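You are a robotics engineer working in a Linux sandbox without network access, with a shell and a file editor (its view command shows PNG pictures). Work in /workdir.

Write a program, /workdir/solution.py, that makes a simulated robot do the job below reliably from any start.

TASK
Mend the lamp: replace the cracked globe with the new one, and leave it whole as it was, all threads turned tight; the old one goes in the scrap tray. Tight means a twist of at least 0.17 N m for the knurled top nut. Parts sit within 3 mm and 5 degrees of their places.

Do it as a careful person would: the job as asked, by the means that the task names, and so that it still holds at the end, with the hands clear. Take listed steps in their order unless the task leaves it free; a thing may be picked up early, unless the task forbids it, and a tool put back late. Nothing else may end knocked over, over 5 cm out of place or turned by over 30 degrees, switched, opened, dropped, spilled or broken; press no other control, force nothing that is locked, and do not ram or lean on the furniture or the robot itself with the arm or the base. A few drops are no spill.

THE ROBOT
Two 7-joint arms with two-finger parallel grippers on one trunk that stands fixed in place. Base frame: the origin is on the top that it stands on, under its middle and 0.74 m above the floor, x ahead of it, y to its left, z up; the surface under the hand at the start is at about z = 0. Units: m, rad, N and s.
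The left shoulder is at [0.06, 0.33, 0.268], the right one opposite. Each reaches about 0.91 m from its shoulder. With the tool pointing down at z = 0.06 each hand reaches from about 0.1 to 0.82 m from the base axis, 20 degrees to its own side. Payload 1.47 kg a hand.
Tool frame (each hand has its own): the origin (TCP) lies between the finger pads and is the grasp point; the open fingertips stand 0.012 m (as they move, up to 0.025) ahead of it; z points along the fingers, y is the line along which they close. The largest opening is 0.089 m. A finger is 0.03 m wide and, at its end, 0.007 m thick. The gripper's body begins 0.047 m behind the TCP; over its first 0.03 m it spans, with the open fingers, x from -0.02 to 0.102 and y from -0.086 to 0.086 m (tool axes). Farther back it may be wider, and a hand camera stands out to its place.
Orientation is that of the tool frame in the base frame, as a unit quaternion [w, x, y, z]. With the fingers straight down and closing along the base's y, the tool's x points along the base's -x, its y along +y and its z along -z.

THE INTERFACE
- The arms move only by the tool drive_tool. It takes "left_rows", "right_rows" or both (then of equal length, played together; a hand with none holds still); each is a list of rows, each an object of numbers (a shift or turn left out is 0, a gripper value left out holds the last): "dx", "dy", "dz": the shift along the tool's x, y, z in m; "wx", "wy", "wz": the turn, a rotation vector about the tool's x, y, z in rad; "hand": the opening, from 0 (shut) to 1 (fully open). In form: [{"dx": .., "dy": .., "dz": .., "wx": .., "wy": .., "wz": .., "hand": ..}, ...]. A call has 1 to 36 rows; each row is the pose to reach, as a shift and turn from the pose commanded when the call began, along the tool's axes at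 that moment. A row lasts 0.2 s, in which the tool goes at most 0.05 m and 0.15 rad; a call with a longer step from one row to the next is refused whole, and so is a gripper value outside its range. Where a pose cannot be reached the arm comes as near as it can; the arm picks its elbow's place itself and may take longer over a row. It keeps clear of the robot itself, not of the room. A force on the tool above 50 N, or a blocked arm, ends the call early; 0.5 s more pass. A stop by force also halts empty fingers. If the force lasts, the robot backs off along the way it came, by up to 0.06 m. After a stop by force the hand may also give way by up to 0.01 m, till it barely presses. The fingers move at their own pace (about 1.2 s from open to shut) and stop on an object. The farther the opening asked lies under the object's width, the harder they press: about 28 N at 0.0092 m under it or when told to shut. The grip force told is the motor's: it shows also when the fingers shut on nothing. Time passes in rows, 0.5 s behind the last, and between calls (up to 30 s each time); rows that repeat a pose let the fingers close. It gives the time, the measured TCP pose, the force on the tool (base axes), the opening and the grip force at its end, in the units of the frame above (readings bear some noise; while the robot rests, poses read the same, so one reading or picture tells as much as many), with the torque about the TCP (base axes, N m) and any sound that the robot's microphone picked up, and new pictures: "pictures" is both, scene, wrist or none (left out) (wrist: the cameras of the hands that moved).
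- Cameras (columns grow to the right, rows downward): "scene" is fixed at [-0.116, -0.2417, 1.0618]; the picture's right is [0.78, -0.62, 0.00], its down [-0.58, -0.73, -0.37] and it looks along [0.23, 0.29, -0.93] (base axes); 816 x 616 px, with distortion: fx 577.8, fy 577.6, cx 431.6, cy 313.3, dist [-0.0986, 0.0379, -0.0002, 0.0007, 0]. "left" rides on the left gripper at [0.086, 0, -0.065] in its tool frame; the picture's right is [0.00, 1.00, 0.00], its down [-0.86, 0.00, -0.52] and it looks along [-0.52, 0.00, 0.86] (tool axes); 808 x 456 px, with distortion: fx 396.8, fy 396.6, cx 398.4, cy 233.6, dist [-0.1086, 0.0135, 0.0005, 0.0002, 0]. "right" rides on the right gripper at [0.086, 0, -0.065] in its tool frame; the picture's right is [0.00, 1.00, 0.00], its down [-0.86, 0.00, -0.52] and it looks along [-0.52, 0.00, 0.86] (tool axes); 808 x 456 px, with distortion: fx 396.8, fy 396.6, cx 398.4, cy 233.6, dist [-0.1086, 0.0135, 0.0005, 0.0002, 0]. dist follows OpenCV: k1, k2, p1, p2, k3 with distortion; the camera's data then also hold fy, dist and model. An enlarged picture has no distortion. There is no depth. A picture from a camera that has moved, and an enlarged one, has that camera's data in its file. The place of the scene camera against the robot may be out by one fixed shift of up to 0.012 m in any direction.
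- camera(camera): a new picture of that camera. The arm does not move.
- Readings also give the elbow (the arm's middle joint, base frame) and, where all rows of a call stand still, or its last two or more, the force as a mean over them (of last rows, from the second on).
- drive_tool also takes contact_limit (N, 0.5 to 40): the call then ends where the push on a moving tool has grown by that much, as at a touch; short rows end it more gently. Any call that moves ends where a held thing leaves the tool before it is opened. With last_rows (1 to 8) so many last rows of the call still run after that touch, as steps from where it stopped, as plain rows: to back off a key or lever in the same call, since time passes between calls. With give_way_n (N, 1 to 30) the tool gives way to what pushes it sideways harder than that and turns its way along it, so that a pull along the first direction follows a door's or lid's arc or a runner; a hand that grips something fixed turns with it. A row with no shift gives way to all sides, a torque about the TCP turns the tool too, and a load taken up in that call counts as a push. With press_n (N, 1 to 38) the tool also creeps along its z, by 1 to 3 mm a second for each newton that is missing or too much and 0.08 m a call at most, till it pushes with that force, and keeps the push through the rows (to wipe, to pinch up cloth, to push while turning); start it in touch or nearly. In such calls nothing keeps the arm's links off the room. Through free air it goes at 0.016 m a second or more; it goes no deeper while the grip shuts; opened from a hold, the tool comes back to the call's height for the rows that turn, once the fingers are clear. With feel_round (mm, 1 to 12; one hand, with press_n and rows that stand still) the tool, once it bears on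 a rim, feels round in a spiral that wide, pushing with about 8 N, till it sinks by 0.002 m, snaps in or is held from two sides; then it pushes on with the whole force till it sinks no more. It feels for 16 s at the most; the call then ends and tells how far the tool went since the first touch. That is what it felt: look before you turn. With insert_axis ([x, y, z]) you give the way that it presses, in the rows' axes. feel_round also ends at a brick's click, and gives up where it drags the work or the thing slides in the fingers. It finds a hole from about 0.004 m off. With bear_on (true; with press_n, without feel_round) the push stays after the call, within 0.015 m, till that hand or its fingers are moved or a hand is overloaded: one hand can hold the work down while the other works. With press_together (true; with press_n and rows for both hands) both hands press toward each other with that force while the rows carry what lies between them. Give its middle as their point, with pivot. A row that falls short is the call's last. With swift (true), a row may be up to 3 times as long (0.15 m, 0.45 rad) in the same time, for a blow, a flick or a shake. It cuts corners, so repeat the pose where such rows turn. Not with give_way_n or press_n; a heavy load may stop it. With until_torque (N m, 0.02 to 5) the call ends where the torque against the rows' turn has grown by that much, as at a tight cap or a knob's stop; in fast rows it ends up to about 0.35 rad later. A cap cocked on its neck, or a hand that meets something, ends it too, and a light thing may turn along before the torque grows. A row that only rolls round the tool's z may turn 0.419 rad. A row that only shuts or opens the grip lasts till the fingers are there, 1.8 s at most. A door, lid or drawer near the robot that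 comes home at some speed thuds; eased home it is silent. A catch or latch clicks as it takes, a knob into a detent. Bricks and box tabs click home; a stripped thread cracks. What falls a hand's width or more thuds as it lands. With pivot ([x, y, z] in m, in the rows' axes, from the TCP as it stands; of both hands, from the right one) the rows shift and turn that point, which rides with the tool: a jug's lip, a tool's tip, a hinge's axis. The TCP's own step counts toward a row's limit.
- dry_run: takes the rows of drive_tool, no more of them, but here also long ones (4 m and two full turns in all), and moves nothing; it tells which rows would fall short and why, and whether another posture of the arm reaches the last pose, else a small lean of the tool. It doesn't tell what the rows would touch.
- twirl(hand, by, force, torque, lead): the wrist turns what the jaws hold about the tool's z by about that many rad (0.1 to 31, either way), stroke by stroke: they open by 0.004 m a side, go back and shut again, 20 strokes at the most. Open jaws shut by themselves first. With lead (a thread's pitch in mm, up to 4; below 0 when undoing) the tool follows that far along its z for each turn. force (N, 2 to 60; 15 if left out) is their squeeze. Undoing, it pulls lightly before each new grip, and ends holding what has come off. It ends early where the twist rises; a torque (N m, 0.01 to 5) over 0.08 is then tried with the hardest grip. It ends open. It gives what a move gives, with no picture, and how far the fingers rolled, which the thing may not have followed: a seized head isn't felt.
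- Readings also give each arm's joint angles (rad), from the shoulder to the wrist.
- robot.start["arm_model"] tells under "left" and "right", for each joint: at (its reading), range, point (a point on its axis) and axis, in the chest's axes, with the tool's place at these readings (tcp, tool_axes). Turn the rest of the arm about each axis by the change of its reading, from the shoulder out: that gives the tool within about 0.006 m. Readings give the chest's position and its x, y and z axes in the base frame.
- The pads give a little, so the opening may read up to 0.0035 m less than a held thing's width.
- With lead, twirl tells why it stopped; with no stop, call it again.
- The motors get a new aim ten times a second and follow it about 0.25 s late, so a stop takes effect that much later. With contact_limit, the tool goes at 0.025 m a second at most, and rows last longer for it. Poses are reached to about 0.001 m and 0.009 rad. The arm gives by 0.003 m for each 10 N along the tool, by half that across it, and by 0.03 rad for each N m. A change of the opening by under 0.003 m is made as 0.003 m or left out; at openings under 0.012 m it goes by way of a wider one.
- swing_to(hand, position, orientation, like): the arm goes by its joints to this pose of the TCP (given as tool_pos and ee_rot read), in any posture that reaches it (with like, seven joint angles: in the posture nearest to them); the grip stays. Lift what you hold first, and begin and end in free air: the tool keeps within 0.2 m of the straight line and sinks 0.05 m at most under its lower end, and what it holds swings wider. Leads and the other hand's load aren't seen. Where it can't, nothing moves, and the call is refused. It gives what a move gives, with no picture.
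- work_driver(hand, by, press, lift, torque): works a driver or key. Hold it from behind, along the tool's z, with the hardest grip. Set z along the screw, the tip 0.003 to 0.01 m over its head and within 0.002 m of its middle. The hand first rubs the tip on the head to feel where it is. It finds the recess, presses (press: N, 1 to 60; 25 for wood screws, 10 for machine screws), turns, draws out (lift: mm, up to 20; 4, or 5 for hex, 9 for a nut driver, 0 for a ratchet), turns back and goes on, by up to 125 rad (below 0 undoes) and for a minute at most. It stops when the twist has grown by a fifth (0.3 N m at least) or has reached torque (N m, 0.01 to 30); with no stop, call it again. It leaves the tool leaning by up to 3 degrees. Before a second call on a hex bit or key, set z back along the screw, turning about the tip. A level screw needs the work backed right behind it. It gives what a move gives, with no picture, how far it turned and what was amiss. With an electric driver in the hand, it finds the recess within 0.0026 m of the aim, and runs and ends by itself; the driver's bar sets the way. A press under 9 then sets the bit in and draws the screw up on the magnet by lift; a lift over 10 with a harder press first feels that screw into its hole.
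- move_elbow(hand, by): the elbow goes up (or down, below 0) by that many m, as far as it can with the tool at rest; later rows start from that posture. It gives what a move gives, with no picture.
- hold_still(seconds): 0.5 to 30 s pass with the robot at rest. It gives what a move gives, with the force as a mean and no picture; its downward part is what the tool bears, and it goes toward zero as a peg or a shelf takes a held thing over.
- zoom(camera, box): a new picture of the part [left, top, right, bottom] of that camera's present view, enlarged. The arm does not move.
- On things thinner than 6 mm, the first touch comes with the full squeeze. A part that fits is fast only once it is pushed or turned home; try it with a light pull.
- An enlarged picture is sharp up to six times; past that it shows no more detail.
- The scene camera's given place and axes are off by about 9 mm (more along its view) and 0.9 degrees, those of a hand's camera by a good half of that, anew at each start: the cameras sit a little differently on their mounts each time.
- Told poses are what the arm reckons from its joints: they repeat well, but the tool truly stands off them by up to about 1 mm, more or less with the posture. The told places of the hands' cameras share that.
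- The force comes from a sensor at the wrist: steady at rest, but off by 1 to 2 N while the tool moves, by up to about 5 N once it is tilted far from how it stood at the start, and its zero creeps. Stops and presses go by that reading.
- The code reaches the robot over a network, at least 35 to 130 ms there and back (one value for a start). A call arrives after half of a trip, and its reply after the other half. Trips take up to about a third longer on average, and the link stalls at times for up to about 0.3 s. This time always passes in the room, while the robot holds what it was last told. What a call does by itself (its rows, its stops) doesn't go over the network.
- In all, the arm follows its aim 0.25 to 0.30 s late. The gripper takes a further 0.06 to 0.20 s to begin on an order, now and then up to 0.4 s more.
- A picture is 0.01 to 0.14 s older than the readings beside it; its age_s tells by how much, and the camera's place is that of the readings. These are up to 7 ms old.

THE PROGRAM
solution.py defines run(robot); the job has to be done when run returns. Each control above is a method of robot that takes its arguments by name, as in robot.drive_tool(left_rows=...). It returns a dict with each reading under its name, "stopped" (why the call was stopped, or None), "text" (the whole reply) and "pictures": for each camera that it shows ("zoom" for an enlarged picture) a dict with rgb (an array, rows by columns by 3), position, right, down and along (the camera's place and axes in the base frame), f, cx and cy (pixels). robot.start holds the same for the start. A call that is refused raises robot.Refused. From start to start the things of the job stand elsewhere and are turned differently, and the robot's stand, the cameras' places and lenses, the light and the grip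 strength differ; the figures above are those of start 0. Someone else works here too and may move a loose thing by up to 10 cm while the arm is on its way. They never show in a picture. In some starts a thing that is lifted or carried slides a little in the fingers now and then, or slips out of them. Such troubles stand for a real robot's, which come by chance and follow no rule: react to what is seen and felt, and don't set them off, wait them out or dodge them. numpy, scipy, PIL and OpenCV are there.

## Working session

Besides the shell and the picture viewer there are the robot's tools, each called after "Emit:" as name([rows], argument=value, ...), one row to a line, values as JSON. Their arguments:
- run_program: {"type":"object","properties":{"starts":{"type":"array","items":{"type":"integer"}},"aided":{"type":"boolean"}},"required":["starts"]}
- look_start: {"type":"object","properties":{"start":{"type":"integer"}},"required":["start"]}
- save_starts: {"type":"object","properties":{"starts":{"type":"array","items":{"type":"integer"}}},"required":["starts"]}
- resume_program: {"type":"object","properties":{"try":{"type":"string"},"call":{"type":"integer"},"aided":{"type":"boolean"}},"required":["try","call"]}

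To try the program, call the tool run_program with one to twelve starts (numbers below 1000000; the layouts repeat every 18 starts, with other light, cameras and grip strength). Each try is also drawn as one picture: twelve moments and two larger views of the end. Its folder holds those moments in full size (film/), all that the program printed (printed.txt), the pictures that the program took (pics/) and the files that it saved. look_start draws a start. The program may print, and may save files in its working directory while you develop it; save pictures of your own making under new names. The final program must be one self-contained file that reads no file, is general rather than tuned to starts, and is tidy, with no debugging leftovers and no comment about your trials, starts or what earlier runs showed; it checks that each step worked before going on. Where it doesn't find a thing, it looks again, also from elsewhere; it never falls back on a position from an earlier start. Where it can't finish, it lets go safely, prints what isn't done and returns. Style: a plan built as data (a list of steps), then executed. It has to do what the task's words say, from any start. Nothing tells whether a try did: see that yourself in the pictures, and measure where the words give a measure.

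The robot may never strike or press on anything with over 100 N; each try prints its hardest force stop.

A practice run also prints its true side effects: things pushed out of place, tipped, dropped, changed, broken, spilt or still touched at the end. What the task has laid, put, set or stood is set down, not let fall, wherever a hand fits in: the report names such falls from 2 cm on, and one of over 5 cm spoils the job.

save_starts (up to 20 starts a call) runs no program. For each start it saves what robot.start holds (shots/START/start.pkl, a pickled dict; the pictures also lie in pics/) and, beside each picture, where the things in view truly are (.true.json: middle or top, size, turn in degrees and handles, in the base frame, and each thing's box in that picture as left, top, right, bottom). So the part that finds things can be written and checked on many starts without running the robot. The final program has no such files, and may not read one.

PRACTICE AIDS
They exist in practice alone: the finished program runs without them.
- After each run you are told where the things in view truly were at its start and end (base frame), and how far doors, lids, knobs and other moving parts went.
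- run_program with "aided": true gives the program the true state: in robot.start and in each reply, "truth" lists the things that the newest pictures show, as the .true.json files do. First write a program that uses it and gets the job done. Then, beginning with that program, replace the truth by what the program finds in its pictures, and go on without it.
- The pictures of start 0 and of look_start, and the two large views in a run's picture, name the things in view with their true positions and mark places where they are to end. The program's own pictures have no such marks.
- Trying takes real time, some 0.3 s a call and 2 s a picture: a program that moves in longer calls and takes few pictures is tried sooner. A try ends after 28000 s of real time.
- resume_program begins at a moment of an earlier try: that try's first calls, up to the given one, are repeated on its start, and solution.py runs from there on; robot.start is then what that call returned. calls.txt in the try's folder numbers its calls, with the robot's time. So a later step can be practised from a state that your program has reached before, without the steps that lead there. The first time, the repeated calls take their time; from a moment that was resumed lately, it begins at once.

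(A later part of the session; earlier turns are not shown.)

```bash
cd /workdir && ls -la . src dev runs && cat src/a_head.py src/b_shapes.py
```

```text
.:
total 40
drwxr-xr-x  8 agent agent 4096 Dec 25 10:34 .
drwxr-xr-x 22 root  root  4096 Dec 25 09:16 ..
drwxr-xr-x  2 agent agent 4096 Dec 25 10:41 dev
drwxr-xr-x  2 agent agent 4096 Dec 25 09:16 pics
drwxr-xr-x 12 agent agent 4096 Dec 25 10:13 runs
drwxr-xr-x 38 agent agent 4096 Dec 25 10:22 shots
-rw-r--r--  1 agent agent 6205 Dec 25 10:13 solution.py
drwxr-xr-x  2 agent agent 4096 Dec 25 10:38 src
drwxr-xr-x  3 agent agent 4096 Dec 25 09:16 start0

dev:
total 52020
drwxr-xr-x 2 agent agent     4096 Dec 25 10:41 .
drwxr-xr-x 8 agent agent     4096 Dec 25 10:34 ..
-rw-r--r-- 1 agent agent     2394 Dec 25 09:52 ba0.py
-rw-r--r-- 1 agent agent     2658 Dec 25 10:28 caps.py
-rw-r--r-- 1 agent agent     1276 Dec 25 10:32 col.py
-rw-r--r-- 1 agent agent  5176305 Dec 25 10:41 cols.pkl
-rw-r--r-- 1 agent agent      916 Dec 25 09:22 ex1.py
-rw-r--r-- 1 agent agent      651 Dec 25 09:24 ex2.py
-rw-r--r-- 1 agent agent      772 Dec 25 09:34 ex3.py
-rw-r--r-- 1 agent agent      712 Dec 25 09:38 ex4.py
-rw-r--r-- 1 agent agent     1795 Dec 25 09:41 ex5.py
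-rw-r--r-- 1 agent agent     3427 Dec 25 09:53 ex6.py
-rw-r--r-- 1 agent agent     2213 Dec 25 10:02 ex7.py
-rw-r--r-- 1 agent agent     1029 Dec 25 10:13 ex8.py
-rw-r--r-- 1 agent agent 29542796 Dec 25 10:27 hull.pkl
-rw-r--r-- 1 agent agent     1756 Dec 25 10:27 hull.py
-rw-r--r-- 1 agent agent     1053 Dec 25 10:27 hull2.py
-rw-r--r-- 1 agent agent     1876 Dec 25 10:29 hull3.py
-rw-r--r-- 1 agent agent      241 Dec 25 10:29 hull_f.py
-rw-r--r-- 1 agent agent      499 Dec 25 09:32 k1.py
-rw-r--r-- 1 agent agent      461 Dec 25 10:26 k2.py
-rw-r--r-- 1 agent agent  2874551 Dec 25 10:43 m.png
-rw-r--r-- 1 agent agent  2088945 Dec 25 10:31 m2.png
-rw-r--r-- 1 agent agent      711 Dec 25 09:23 mont.py
-rw-r--r-- 1 agent agent     2567 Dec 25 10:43 o1.txt
-rw-r--r-- 1 agent agent     2570 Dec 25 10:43 o2.txt
-rw-r--r-- 1 agent agent     4241 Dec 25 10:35 prof.py
-rw-r--r-- 1 agent agent     1321 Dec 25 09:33 rect.py
-rw-r--r-- 1 agent agent  4532643 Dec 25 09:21 sheet0.png
-rw-r--r-- 1 agent agent  4581634 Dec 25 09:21 sheet1.png
-rw-r--r-- 1 agent agent  4321248 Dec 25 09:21 sheet2.png
-rw-r--r-- 1 agent agent      994 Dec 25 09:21 summ.py
-rw-r--r-- 1 agent agent      662 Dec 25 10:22 summ2.py
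-rw-r--r-- 1 agent agent      438 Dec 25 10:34 t1.py
-rw-r--r-- 1 agent agent      704 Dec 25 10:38 t2.py
-rw-r--r-- 1 agent agent      738 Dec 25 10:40 t3.py
-rw-r--r-- 1 agent agent     1791 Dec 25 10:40 t4.py
-rw-r--r-- 1 agent agent     1304 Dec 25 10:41 t5.py
-rw-r--r-- 1 agent agent     2279 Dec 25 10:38 vt.py
-rw-r--r-- 1 agent agent     5176 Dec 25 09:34 xl.py

runs:
total 48
drwxr-xr-x 12 agent agent 4096 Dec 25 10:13 .
drwxr-xr-x  8 agent agent 4096 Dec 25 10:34 ..
drwxr-xr-x  3 agent agent 4096 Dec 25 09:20 002_start1
drwxr-xr-x  4 agent agent 4096 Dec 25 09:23 003_start2
drwxr-xr-x  4 agent agent 4096 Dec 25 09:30 004_start2
drwxr-xr-x  4 agent agent 4096 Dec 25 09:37 005_start2
drwxr-xr-x  4 agent agent 4096 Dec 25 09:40 006_start2
drwxr-xr-x  4 agent agent 4096 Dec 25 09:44 007_start2
drwxr-xr-x  4 agent agent 4096 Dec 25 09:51 008_start2
drwxr-xr-x  4 agent agent 4096 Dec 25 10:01 009_start2
drwxr-xr-x  4 agent agent 4096 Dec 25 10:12 010_start2
drwxr-xr-x  4 agent agent 4096 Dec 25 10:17 011_start2

src:
total 44
drwxr-xr-x 2 agent agent 4096 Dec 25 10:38 .
drwxr-xr-x 8 agent agent 4096 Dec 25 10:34 ..
-rw-r--r-- 1 agent agent 1087 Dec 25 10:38 a_head.py
-rw-r--r-- 1 agent agent 6339 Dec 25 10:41 b_shapes.py
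-rw-r--r-- 1 agent agent 9576 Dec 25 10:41 c_vision.py
-rw-r--r-- 1 agent agent 3886 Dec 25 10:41 d_search.py
-rw-r--r-- 1 agent agent 5765 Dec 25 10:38 e_chain.py
"""Mend the lamp: strip it, swap the cracked globe for the new one, and build it up again."""
import itertools

import cv2
import numpy as np
from scipy import ndimage
from scipy.spatial.transform import Rotation

UP = np.array([0.0, 0.0, 1.0])
CIRCLE = np.array([(np.cos(a), np.sin(a)) for a in np.arange(20) * np.pi / 10])


class Trouble(Exception):
    """A step did not work out as it should."""


def unit(v):
    return v / np.linalg.norm(v, axis=-1, keepdims=True)


def turned(rotvec):
    return Rotation.from_rotvec(rotvec).as_matrix()


def wrap(angle):
    return (angle + np.pi) % (2 * np.pi) - np.pi


def ramp(x, low, high):
    return np.clip((x - low) / (high - low), 0, 1)


def frame_of(axis):
    """Three axes as columns, the last along the given one."""
    first = unit(np.cross([0, 1, 0] if abs(axis[1]) < 0.9 else [1, 0, 0], axis))
    return np.column_stack([first, np.cross(axis, first), axis])


def fingertip(width):
    """How far the fingertips stand ahead of the TCP at this opening."""
    return np.sqrt(0.055 ** 2 - (width / 2 - 0.009) ** 2) - 0.030


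# ---------------------------------------------------------------- shapes

WOOD, GREEN, BRASS, SLATE, GLASS, AMBER, BLUE, RED, STEEL = range(9)


class Solid:
    """A body of revolution. Its outline is (radius, height) in mm, anticlockwise; creases are corners that show."""

    def __init__(self, colour, outline, creases=()):
        self.colour = colour
        self.r, self.z = np.array(outline, float).T / 1000
        self.radius, self.height, self.bore = self.r.max(), self.z.max(), self.r.min()
        self.crease = np.isin(np.arange(len(outline)), creases)
        self.dr, self.dz = np.roll(self.r, -1) - self.r, np.roll(self.z, -1) - self.z
        section = np.zeros((int(self.height * 4000) + 5, int(self.radius * 4000) + 5), np.uint8)
        cv2.fillPoly(section, [np.round(np.c_[self.r, self.z] * 4000 + [0, 2]).astype(np.int32)], 1)
        self.section = cv2.erode(section, np.ones((5, 5), np.uint8)).astype(bool)

    def holds(self, points):
        row = np.clip(points[..., 2] * 4000 + 2.5, 0, self.section.shape[0] - 1).astype(int)
        column = np.minimum(np.hypot(points[..., 0], points[..., 1]) * 4000 + 0.5, self.section.shape[1] - 1)
        return self.section[row, column.astype(int)]

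    def edges(self, eye):
        """Points and tangents of the lines that an eye sees on it, all in its own frame."""
        reach, bearing = np.hypot(eye[0], eye[1]), np.arctan2(eye[1], eye[0])
        points, tangents = [], []
        for i in np.flatnonzero(self.r > 0.001):
            angle = np.linspace(0, 2 * np.pi, int(24 + 1200 * self.r[i]), endpoint=False)
            before, after = (self.dz[k] * (reach * np.cos(angle - bearing) - self.r[i])
                             > self.dr[k] * (eye[2] - self.z[i]) for k in (i - 1, i))
            angle = angle[(before | after) if self.crease[i] else (before != after)]
            points.append(np.c_[self.r[i] * np.cos(angle), self.r[i] * np.sin(angle), self.z[i] + 0 * angle])
            tangents.append(np.c_[-np.sin(angle), np.cos(angle), 0 * angle])
        for i in np.flatnonzero((self.dz > 0.001) & (self.r > 0.001)):
            graze = (self.r[i] + self.dr[i] / self.dz[i] * (eye[2] - self.z[i])) / max(reach, 1e-6)
            count = int(1 + np.hypot(self.dr[i], self.dz[i]) / 0.004)
            for angle in bearing + np.array([1, -1]) * np.arccos(graze) if abs(graze) < 1 else ():
                flat = np.array([np.cos(angle), np.sin(angle), 0])
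                side = self.dr[i] * flat + self.dz[i] * UP
                points.append(self.r[i] * flat + self.z[i] * UP + np.outer((np.arange(count) + 0.5) / count, side))
                tangents.append(np.tile(unit(side), (count, 1)))
        return np.vstack(points), np.vstack(tangents)


class Body:
    """Solids that move as one, each as (solid, height of its foot), with the place of the foot and the axis."""

    def __init__(self, solids, foot, axis=UP):
        self.solids, self.foot, self.axis = solids, np.array(foot, float), np.array(axis, float)
        self.radius = max(solid.radius for solid, _ in solids)
        self.height = max(solid.height + lift for solid, lift in solids)
        self.colour = solids[0][0].colour
        self.hollow = min(solid.bore for solid, _ in solids) > 0.01

    @property
    def middle(self):
        return self.foot + self.axis * self.height / 2

    def moved(self, shift, turn=(0, 0, 0)):
        axis = turned(turn) @ self.axis if np.any(turn) else self.axis
        return Body(self.solids, self.middle + shift - axis * self.height / 2, axis)

    def hides(self, points, eye):
        """Which of the points it hides from the eye."""
        axes = frame_of(self.axis)
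        start, way = (points - self.foot) @ axes, unit(eye - points) @ axes
        steps = np.cumsum(np.linspace(0.0005, 0.004, 120))
        path = start[:, None] + way[:, None] * steps[:, None]
        return np.any([solid.holds(path - lift * UP).any(1) for solid, lift in self.solids], 0)

    def edges(self, eye):
        """Points, tangents, outward directions and colours of its lines."""
        axes = frame_of(self.axis)
        found = []
        for solid, lift in self.solids:
            points, tangents = solid.edges((eye - self.foot) @ axes - lift * UP)
            outward = points - UP * solid.height / 2
            found.append(((points + lift * UP) @ axes.T + self.foot, tangents @ axes.T, outward @ axes.T,
                          np.full(len(points), solid.colour)))
        return [np.concatenate(column) for column in zip(*found)]

    def rings(self, radii, heights):
        ring = CIRCLE @ frame_of(self.axis)[:, :2].T
        return self.foot + np.multiply.outer(radii, ring) + np.multiply.outer(heights, self.axis)[:, None]

    def mouths(self):
        return self.rings([self.solids[0][0].bore] * 2, [0, self.height])

    def patches(self):
        """Convex sets of points that draw it from the foot up, each with its colour."""
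        for solid, lift in self.solids:
            rings = self.rings(solid.r, solid.z + lift)
            for i in np.flatnonzero(solid.dz > 0):
                yield solid.colour, rings[i:i + 2].reshape(-1, 3)


class Tray(Body):
    """The scrap tray, as a block turned by a yaw."""
    axis, radius, height, hollow, colour = UP, 0.107, 0.04, False, BLUE

    def __init__(self, foot, yaw):
        self.foot, self.yaw = np.array(foot, float), yaw

    def moved(self, shift, turn=(0, 0, 0)):
        return Tray(self.foot + shift, self.yaw + turn[2])

    def patches(self):
        corners = np.array(list(itertools.product((-0.084, 0.084), (-0.064, 0.064), (0, self.height))))
        yield BLUE, self.foot + corners @ turned(self.yaw * UP).T


TANK = Solid(GREEN, [(0, 0), (60, 0), (60, 32), (56.5, 45), (44, 55), (20, 63), (0, 63)])
GALLERY = Solid(BRASS, [(0, 0), (20, 0), (20, 26.5), (35, 26.5), (35, 39), (32, 39), (32, 31), (0, 31)], (4, 5))
ROD = Solid(STEEL, [(0, 0), (3, 0), (3, 127), (1.6, 130.5), (0, 130.5)])
GLOBE = [(26, 0), (29, 0), (29, 80), (26, 80)]
NEW_GLOBE, OLD_GLOBE = Solid(GLASS, GLOBE), Solid(AMBER, GLOBE)
SHADE = Solid(GREEN, [(3.8, 0), (59, 0), (59, 1.2), (22, 27), (22, 43), (3.8, 43)], (4, 5))
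COWL = Solid(SLATE, [(3.8, 0), (27, 0), (27, 8.9), (10, 14), (3.8, 14)], (2, 4))
NUT = Solid(BRASS, [(0, 0), (12.2, 0), (12.3, 11.7), (7.3, 19), (0, 19)], (2,))
```

```bash
cd /workdir && cat src/c_vision.py src/d_search.py
```

```text
# ---------------------------------------------------------------- pictures

def colour_maps(rgb):
    """For each colour of the job, how surely each pixel has it (0 to 1), judged against the bench's wood."""
    red, green, blue = np.log(cv2.GaussianBlur(rgb, (0, 0), 0.8) + 4).transpose(2, 0, 1)
    a, b = red - green, blue - green
    wood = np.array([0.125, -0.17, np.log(110)])
    for spread in (0.09, 0.06, 0.06):
        near = (np.hypot(a - wood[0], b - wood[1]) < spread) & (green > np.log(55))
        if near.mean() > 0.02:
            wood = np.array([np.median(x[near]) for x in (a, b, green)])
    a, b, light = a - wood[0], b - wood[1], green - wood[2]
    cool, tint = 0.8 * b - 0.6 * a, 0.8 * a + 0.6 * b
    tint = cv2.GaussianBlur(tint.astype(np.float32), (0, 0), 0.8)
    grey = ramp(abs(tint + 0.01), 0.08, 0.04)
    maps = {
        WOOD: ramp(cool - 0.08 * light, 0.11, 0.07) * ramp(cool, -0.30, -0.20) * ramp(abs(tint), 0.06, 0.035),
        GREEN: ramp(tint, -0.10, -0.18) * ramp(cool, 0.10, 0.18),
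        BRASS: ramp(tint, -0.03, -0.055) * ramp(abs(tint + 0.03 - 0.43 * cool), 0.10, 0.06) * ramp(cool, 0.05, 0.0),
        SLATE: grey * ramp(cool, 0.14, 0.20) * ramp(light, -1.9, -1.5) * ramp(light, 0.25, 0.05),
        GLASS: ramp(abs(tint + 0.2 * cool), 0.032, 0.016) * ramp(cool, 0.06, 0.11) * ramp(light, 0.06, 0.16),
        AMBER: ramp(cool, -0.04, -0.12) * ramp(light, -0.1, -0.3) * ramp(tint, 0.08, 0.04),
        BLUE: grey * ramp(cool, 0.22, 0.27) * ramp(cool, 0.46, 0.40),
        RED: ramp(tint, 0.12, 0.2),
        STEEL: grey * ramp(cool, 0.08, 0.14) * ramp(light, -0.2, 0.1),
    }
    return {colour: share.astype(np.float32) for colour, share in maps.items()}


class View:
    """A picture freed of distortion, with the camera's place and a mask of where the room shows in it."""

    def __init__(self, picture, mount=None):
        rgb = np.asarray(picture['rgb'], np.float32)
        lens = np.array([[picture['f'], 0, picture['cx']], [0, picture.get('fy', picture['f']), picture['cy']],
                         [0, 0, 1.0]])
        self.size = (rgb.shape[1] + 60, rgb.shape[0] + 30)
        self.f, self.centre = picture['f'], np.array([picture['cx'] + 30, picture['cy'] + 15])
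        plain = np.array([[self.f, 0, self.centre[0]], [0, self.f, self.centre[1]], [0, 0, 1.0]])
        dist = np.array(picture.get('dist', [0] * 5), float)
        source = cv2.initUndistortRectifyMap(lens, dist, None, plain, self.size, cv2.CV_32FC1)
        self.rgb = np.maximum(cv2.remap(rgb, *source, cv2.INTER_CUBIC), 0)
        self.inside = cv2.remap(np.ones(rgb.shape[:2], np.uint8), *source, cv2.INTER_NEAREST)
        self.inside = cv2.erode(self.inside, np.ones((5, 5), np.uint8))
        self.clear = self.inside.copy()
        self.colours = colour_maps(self.rgb)
        self.tones = np.sqrt(self.rgb + 4)
        self.told_eye = np.array(picture['position'], float)
        told_axes = np.array([picture[key] for key in ('right', 'down', 'along')], float).T
        self.told_axes = Rotation.from_matrix(told_axes).as_matrix()
        self.doubt = 0.018 if mount is None else 0.003
        self.remount(np.zeros(6) if mount is None else mount)

    def remount(self, mount):
        """Corrects the told place by a shift and a turn in the camera's axes."""
        self.eye = self.told_eye + self.told_axes @ mount[:3]
        self.axes = self.told_axes @ turned(mount[3:])

    def depth(self, points):
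        return (points - self.eye) @ self.axes[:, 2]

    def pixels(self, points):
        local = (points - self.eye) @ self.axes
        return self.centre + self.f * local[..., :2] / np.maximum(local[..., 2:], 0.01)

    def place(self, pixels, height):
        """Where the rays through these pixels come to that height."""
        flat = (np.asarray(pixels, float) - self.centre) / self.f
        way = np.concatenate([flat, np.ones(flat.shape[:-1] + (1,))], -1) @ self.axes.T
        return self.eye + way * (height - self.eye[2]) / np.minimum(way[..., 2:], -1e-3)

    def sample(self, image, pixels):
        flat = np.clip(pixels, -9, 3000).astype(np.float32).reshape(-1, pixels.shape[-2], 2)
        return cv2.remap(image, flat, None, cv2.INTER_LINEAR).reshape(pixels.shape[:-1] + image.shape[2:])

    def fill(self, image, points, value, corner=0, zoom=1):
        pixels = (np.clip(self.pixels(points), -9000, 9000) - corner) * zoom
        cv2.fillConvexPoly(image, cv2.convexHull(np.round(pixels * 8).astype(np.int32)), int(value), shift=3)

    def cover_balls(self, centres, radii):
        for centre, radius, depth in zip(centres, radii, self.depth(centres)):
            if depth > radius:
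                self.fill(self.clear, centre + radius * CIRCLE @ frame_of(unit(centre - self.eye))[:, :2].T, 0)

    def cover_fingers(self, tcp, axes, width, margin):
        tip, inner = fingertip(width) + margin, width / 2 - margin / 2
        finger = [(inner, tip), (inner + 0.009 + margin, tip), (inner + 0.015 + margin, tip - 0.016),
                  (inner + 0.024 + margin, tip - 0.05), (inner, tip - 0.05)]
        lever = [(inner + 0.004, tip - 0.042), (inner + 0.026 + margin, tip - 0.034), (0.086, -0.05), (0.012, -0.05)]
        for side, corners in itertools.product((-1, 1), (finger, lever)):
            points = [(x * (0.015 + margin), side * y, z) for x in (-1, 1) for y, z in corners]
            self.fill(self.clear, tcp + np.array(points) @ axes.T, 0)


def edge_offsets(view, body, others, reach):
    """Follows the body's lines in the view: their points, normals in the picture, offsets there, and weights."""
    points, tangents, outward, colours = body.edges(view.eye)
    pixels = view.pixels(points)
    keep = view.sample(view.clear, pixels[None])[0] > 0
    for other in [body] + others:
        keep[keep] = ~other.hides(points[keep], view.eye)
    points, pixels, colours = points[keep], pixels[keep], colours[keep]
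    if len(points) == 0:
        return points, pixels, np.zeros(0), np.zeros(0)
    along = unit(view.pixels(points + 1e-4 * tangents[keep]) - pixels + 1e-9)
    normal = along[:, ::-1] * [1, -1]
    normal *= np.sign(np.sum(normal * (view.pixels(points + 0.01 * outward[keep]) - pixels), 1, keepdims=True) + 1e-9)
    step = max(0.5, reach / 12)
    run = np.arange(-20, 21) * step
    grid = pixels[:, None, None] + normal[:, None, None] * run[:, None, None] \
        + along[:, None, None] * np.array([-1.5, 0, 1.5])[:, None]
    if reach > 3:
        share = np.zeros(grid.shape[:2])
        for colour in set(colours):
            share[colours == colour] = view.sample(view.colours[colour], grid[colours == colour]).mean(2)
        strength = ndimage.correlate1d(share, np.r_[np.ones(6), 0, -np.ones(6)] / 6, axis=1)
    else:
        tones = view.sample(view.tones, grid).mean(2)
        slope = ndimage.gaussian_filter1d(tones, 1.5, axis=1, order=1) / step
        hue = slope - slope.mean(2, keepdims=True)
        strength = np.sqrt(np.sum(slope ** 2 + 8 * hue ** 2, 2)) / 1.5
    usable = ndimage.minimum_filter1d(view.sample(view.clear, grid).min(2), 5, axis=1)
    best = 1 + np.argmax((strength * usable * np.exp(-0.5 * (run / reach) ** 2))[:, 1:-1], 1)
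    low, top, high = (strength[np.arange(len(best)), best + k] for k in (-1, 0, 1))
    offset = run[best] + step * np.clip((high - low) / (2 * np.maximum(2 * top - low - high, 1e-6)), -1, 1)
    return points, normal, offset, ramp(top, 0.15, 0.6) * usable[np.arange(len(best)), best]


def fit(views, body, slack, others=(), reaches=(8, 5, 2.5, 2, 1.5), mount=None):
    """Fits a body's lines to the views; slack says how far it may shift and turn (six figures, base axes).
    With a mount, that is fitted too. Returns the body, the mount and the share of its lines that were found."""
    prior = np.r_[np.maximum(slack, 1e-6), np.array([0.007] * 3 + [0.008] * 3) * (1e-5 if mount is None else 1),
                  np.full(3 * len(views), 0.0004 if len(views) > 1 else 1e-6)]
    state = np.zeros(len(prior))
    if mount is not None:
        state[6:12] = mount
    for reach in reaches:
        rows, offsets, weights = [], [], []
        for k, view in enumerate(views):
            if mount is not None:
                view.remount(state[6:12])
            posed = body.moved(state[:3] + state[12 + 3 * k:15 + 3 * k], state[3:6])
            points, normal, offset, weight = edge_offsets(view, posed, list(others), reach)
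            local = (points - view.eye) @ view.axes
            pull = view.f / local[:, 2:] * np.c_[normal, -np.sum(normal * local[:, :2], 1) / local[:, 2]]
            row = np.zeros((len(points), len(prior)))
            row[:, :3] = row[:, 12 + 3 * k:15 + 3 * k] = pull @ view.axes.T
            row[:, 3:6] = np.cross(points - posed.middle, row[:, :3])
            row[:, 6:9], row[:, 9:12] = -pull, np.cross(pull, local)
            rows.append(row), offsets.append(offset), weights.append(weight)
        rows, offsets, weights = (np.concatenate(x) for x in (rows, offsets, weights))
        change = np.zeros(len(prior))
        for scale in np.array([1.0, 0.6, 0.4, 0.3, 0.3]) * reach:
            trust = weights / (1 + ((offsets - rows @ change) / scale) ** 2) ** 2 / (1.5 + scale) ** 2
            change = np.linalg.solve(rows.T * trust @ rows + np.diag(prior ** -2.0),
                                     rows.T * trust @ offsets - state / prior ** 2)
        state += change
    found = np.sum((weights > 0.3) & (abs(offsets - rows @ change) < 1.0)) / max(len(offsets), 25)
    return body.moved(state[:3], state[3:6]), state[6:12], found


def likeness(view, body, shifts):
    """How well the body, shifted by each of these, matches the view's colours, and how much of it would show."""
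    depth, middle, pixels = view.depth(body.middle), view.pixels(body.middle), view.pixels(body.middle + shifts)
    if depth < body.height / 2 + 0.03:
        return np.zeros((2, len(shifts)))
    span = view.f * body.radius / depth
    left, top, right, bottom = np.clip(np.r_[pixels.min(0) - span, pixels.max(0) + span], 0, 2000).astype(int)
    if view.colours[body.colour][top:bottom, left:right].sum() < 0.25 * span ** 2:
        return np.zeros(len(shifts)), view.sample(view.clear, pixels[None])[0]
    places, patches = pixels - middle, list(body.patches())
    pixels = np.clip(view.pixels(np.vstack([points for _, points in patches])), -500, 1400)
    low, high = pixels.min(0), pixels.max(0) + 1
    zoom = min(1.0, 36 / min(high - low))
    corner, pad = low - 7 / zoom, np.ceil(abs(places).max(0) * zoom).astype(int) + 1
    size = np.ceil((high - low) * zoom).astype(int) + 15
    drawing = np.full(size[::-1], -1, np.int16)
    for colour, points in patches:
        view.fill(drawing, points, colour, corner, zoom)
    if body.hollow:
        ends = np.zeros((2,) + drawing.shape, np.uint8)
        for end, ring in zip(ends, body.mouths()):
            view.fill(end, ring, 1, corner, zoom)
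        drawing[ends.all(0)] = -1
    window = np.array([[zoom, 0, pad[0] - corner[0] * zoom], [0, zoom, pad[1] - corner[1] * zoom]])

    def cut(image):
        return cv2.warpAffine(image, window, tuple(size + 2 * pad))

    def total(image, mask):
        return view.sample(cv2.matchTemplate(image, mask.astype(np.float32), cv2.TM_CCORR), (places * zoom + pad)[None])[0]

    clear, score, weight, shown = cut(view.clear).astype(np.float32), 0, 1e-6, 0
    for colour in set(np.unique(drawing)) - {-1}:
        within = (drawing == colour).astype(np.uint8)
        band = cv2.dilate(within, cv2.getStructuringElement(cv2.MORPH_ELLIPSE, (11, 11))) - within
        has, area = cut(view.colours[colour]) * clear, np.maximum(total(clear, within), 0)
        contrast = total(has, within) / (area + 1) - total(has, band) / (total(clear, band) + 1)
        score, weight, shown = score + contrast * np.sqrt(area), weight + np.sqrt(area), shown + area
    return score / weight, shown / np.sum(drawing >= 0)


def search(views, bodies, reach):
    """Slides each body over the bench, as far as reach; returns the best matches as (score, body), best first."""
    step = 0.003 if reach < 0.2 else 0.006
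    count = int(np.ceil(reach / 0.06 - 0.5)) * 2 + 1
    cells = int(0.06 / step)
    run = (np.arange(cells) - (cells - 1) / 2) * step
    shifts = np.array([(x, y, 0) for x in run for y in run])
    found = []
    for body in bodies:
        total, weight = np.zeros((2, count * cells, count * cells))
        for view in views:
            score, shown = np.zeros((2,) + total.shape)
            for i, j in itertools.product(range(count), repeat=2):
                tile = np.s_[i * cells:(i + 1) * cells, j * cells:(j + 1) * cells]
                there = body.moved(np.array([i - count // 2, j - count // 2, 0]) * 0.06)
                score[tile], shown[tile] = (x.reshape(cells, cells) for x in likeness(view, there, shifts))
            score *= shown
            if len(views) > 1:
                score = 0.1 * score + 0.9 * ndimage.maximum_filter(score, 1 + 2 * int(view.doubt / step))
            total, weight = total + score, weight + shown
        score = total / (0.8 * weight + 0.2 * np.maximum(weight, 1.5))
        peaks = np.argwhere((score == ndimage.maximum_filter(score, int(0.05 / step))) & (score > 0.1))
        found += [(score[i, j], body.moved(np.r_[(np.array([i, j]) - (len(score) - 1) / 2) * step, 0]))
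                  for i, j in peaks]
    return sorted(found, key=lambda match: -match[0])
```

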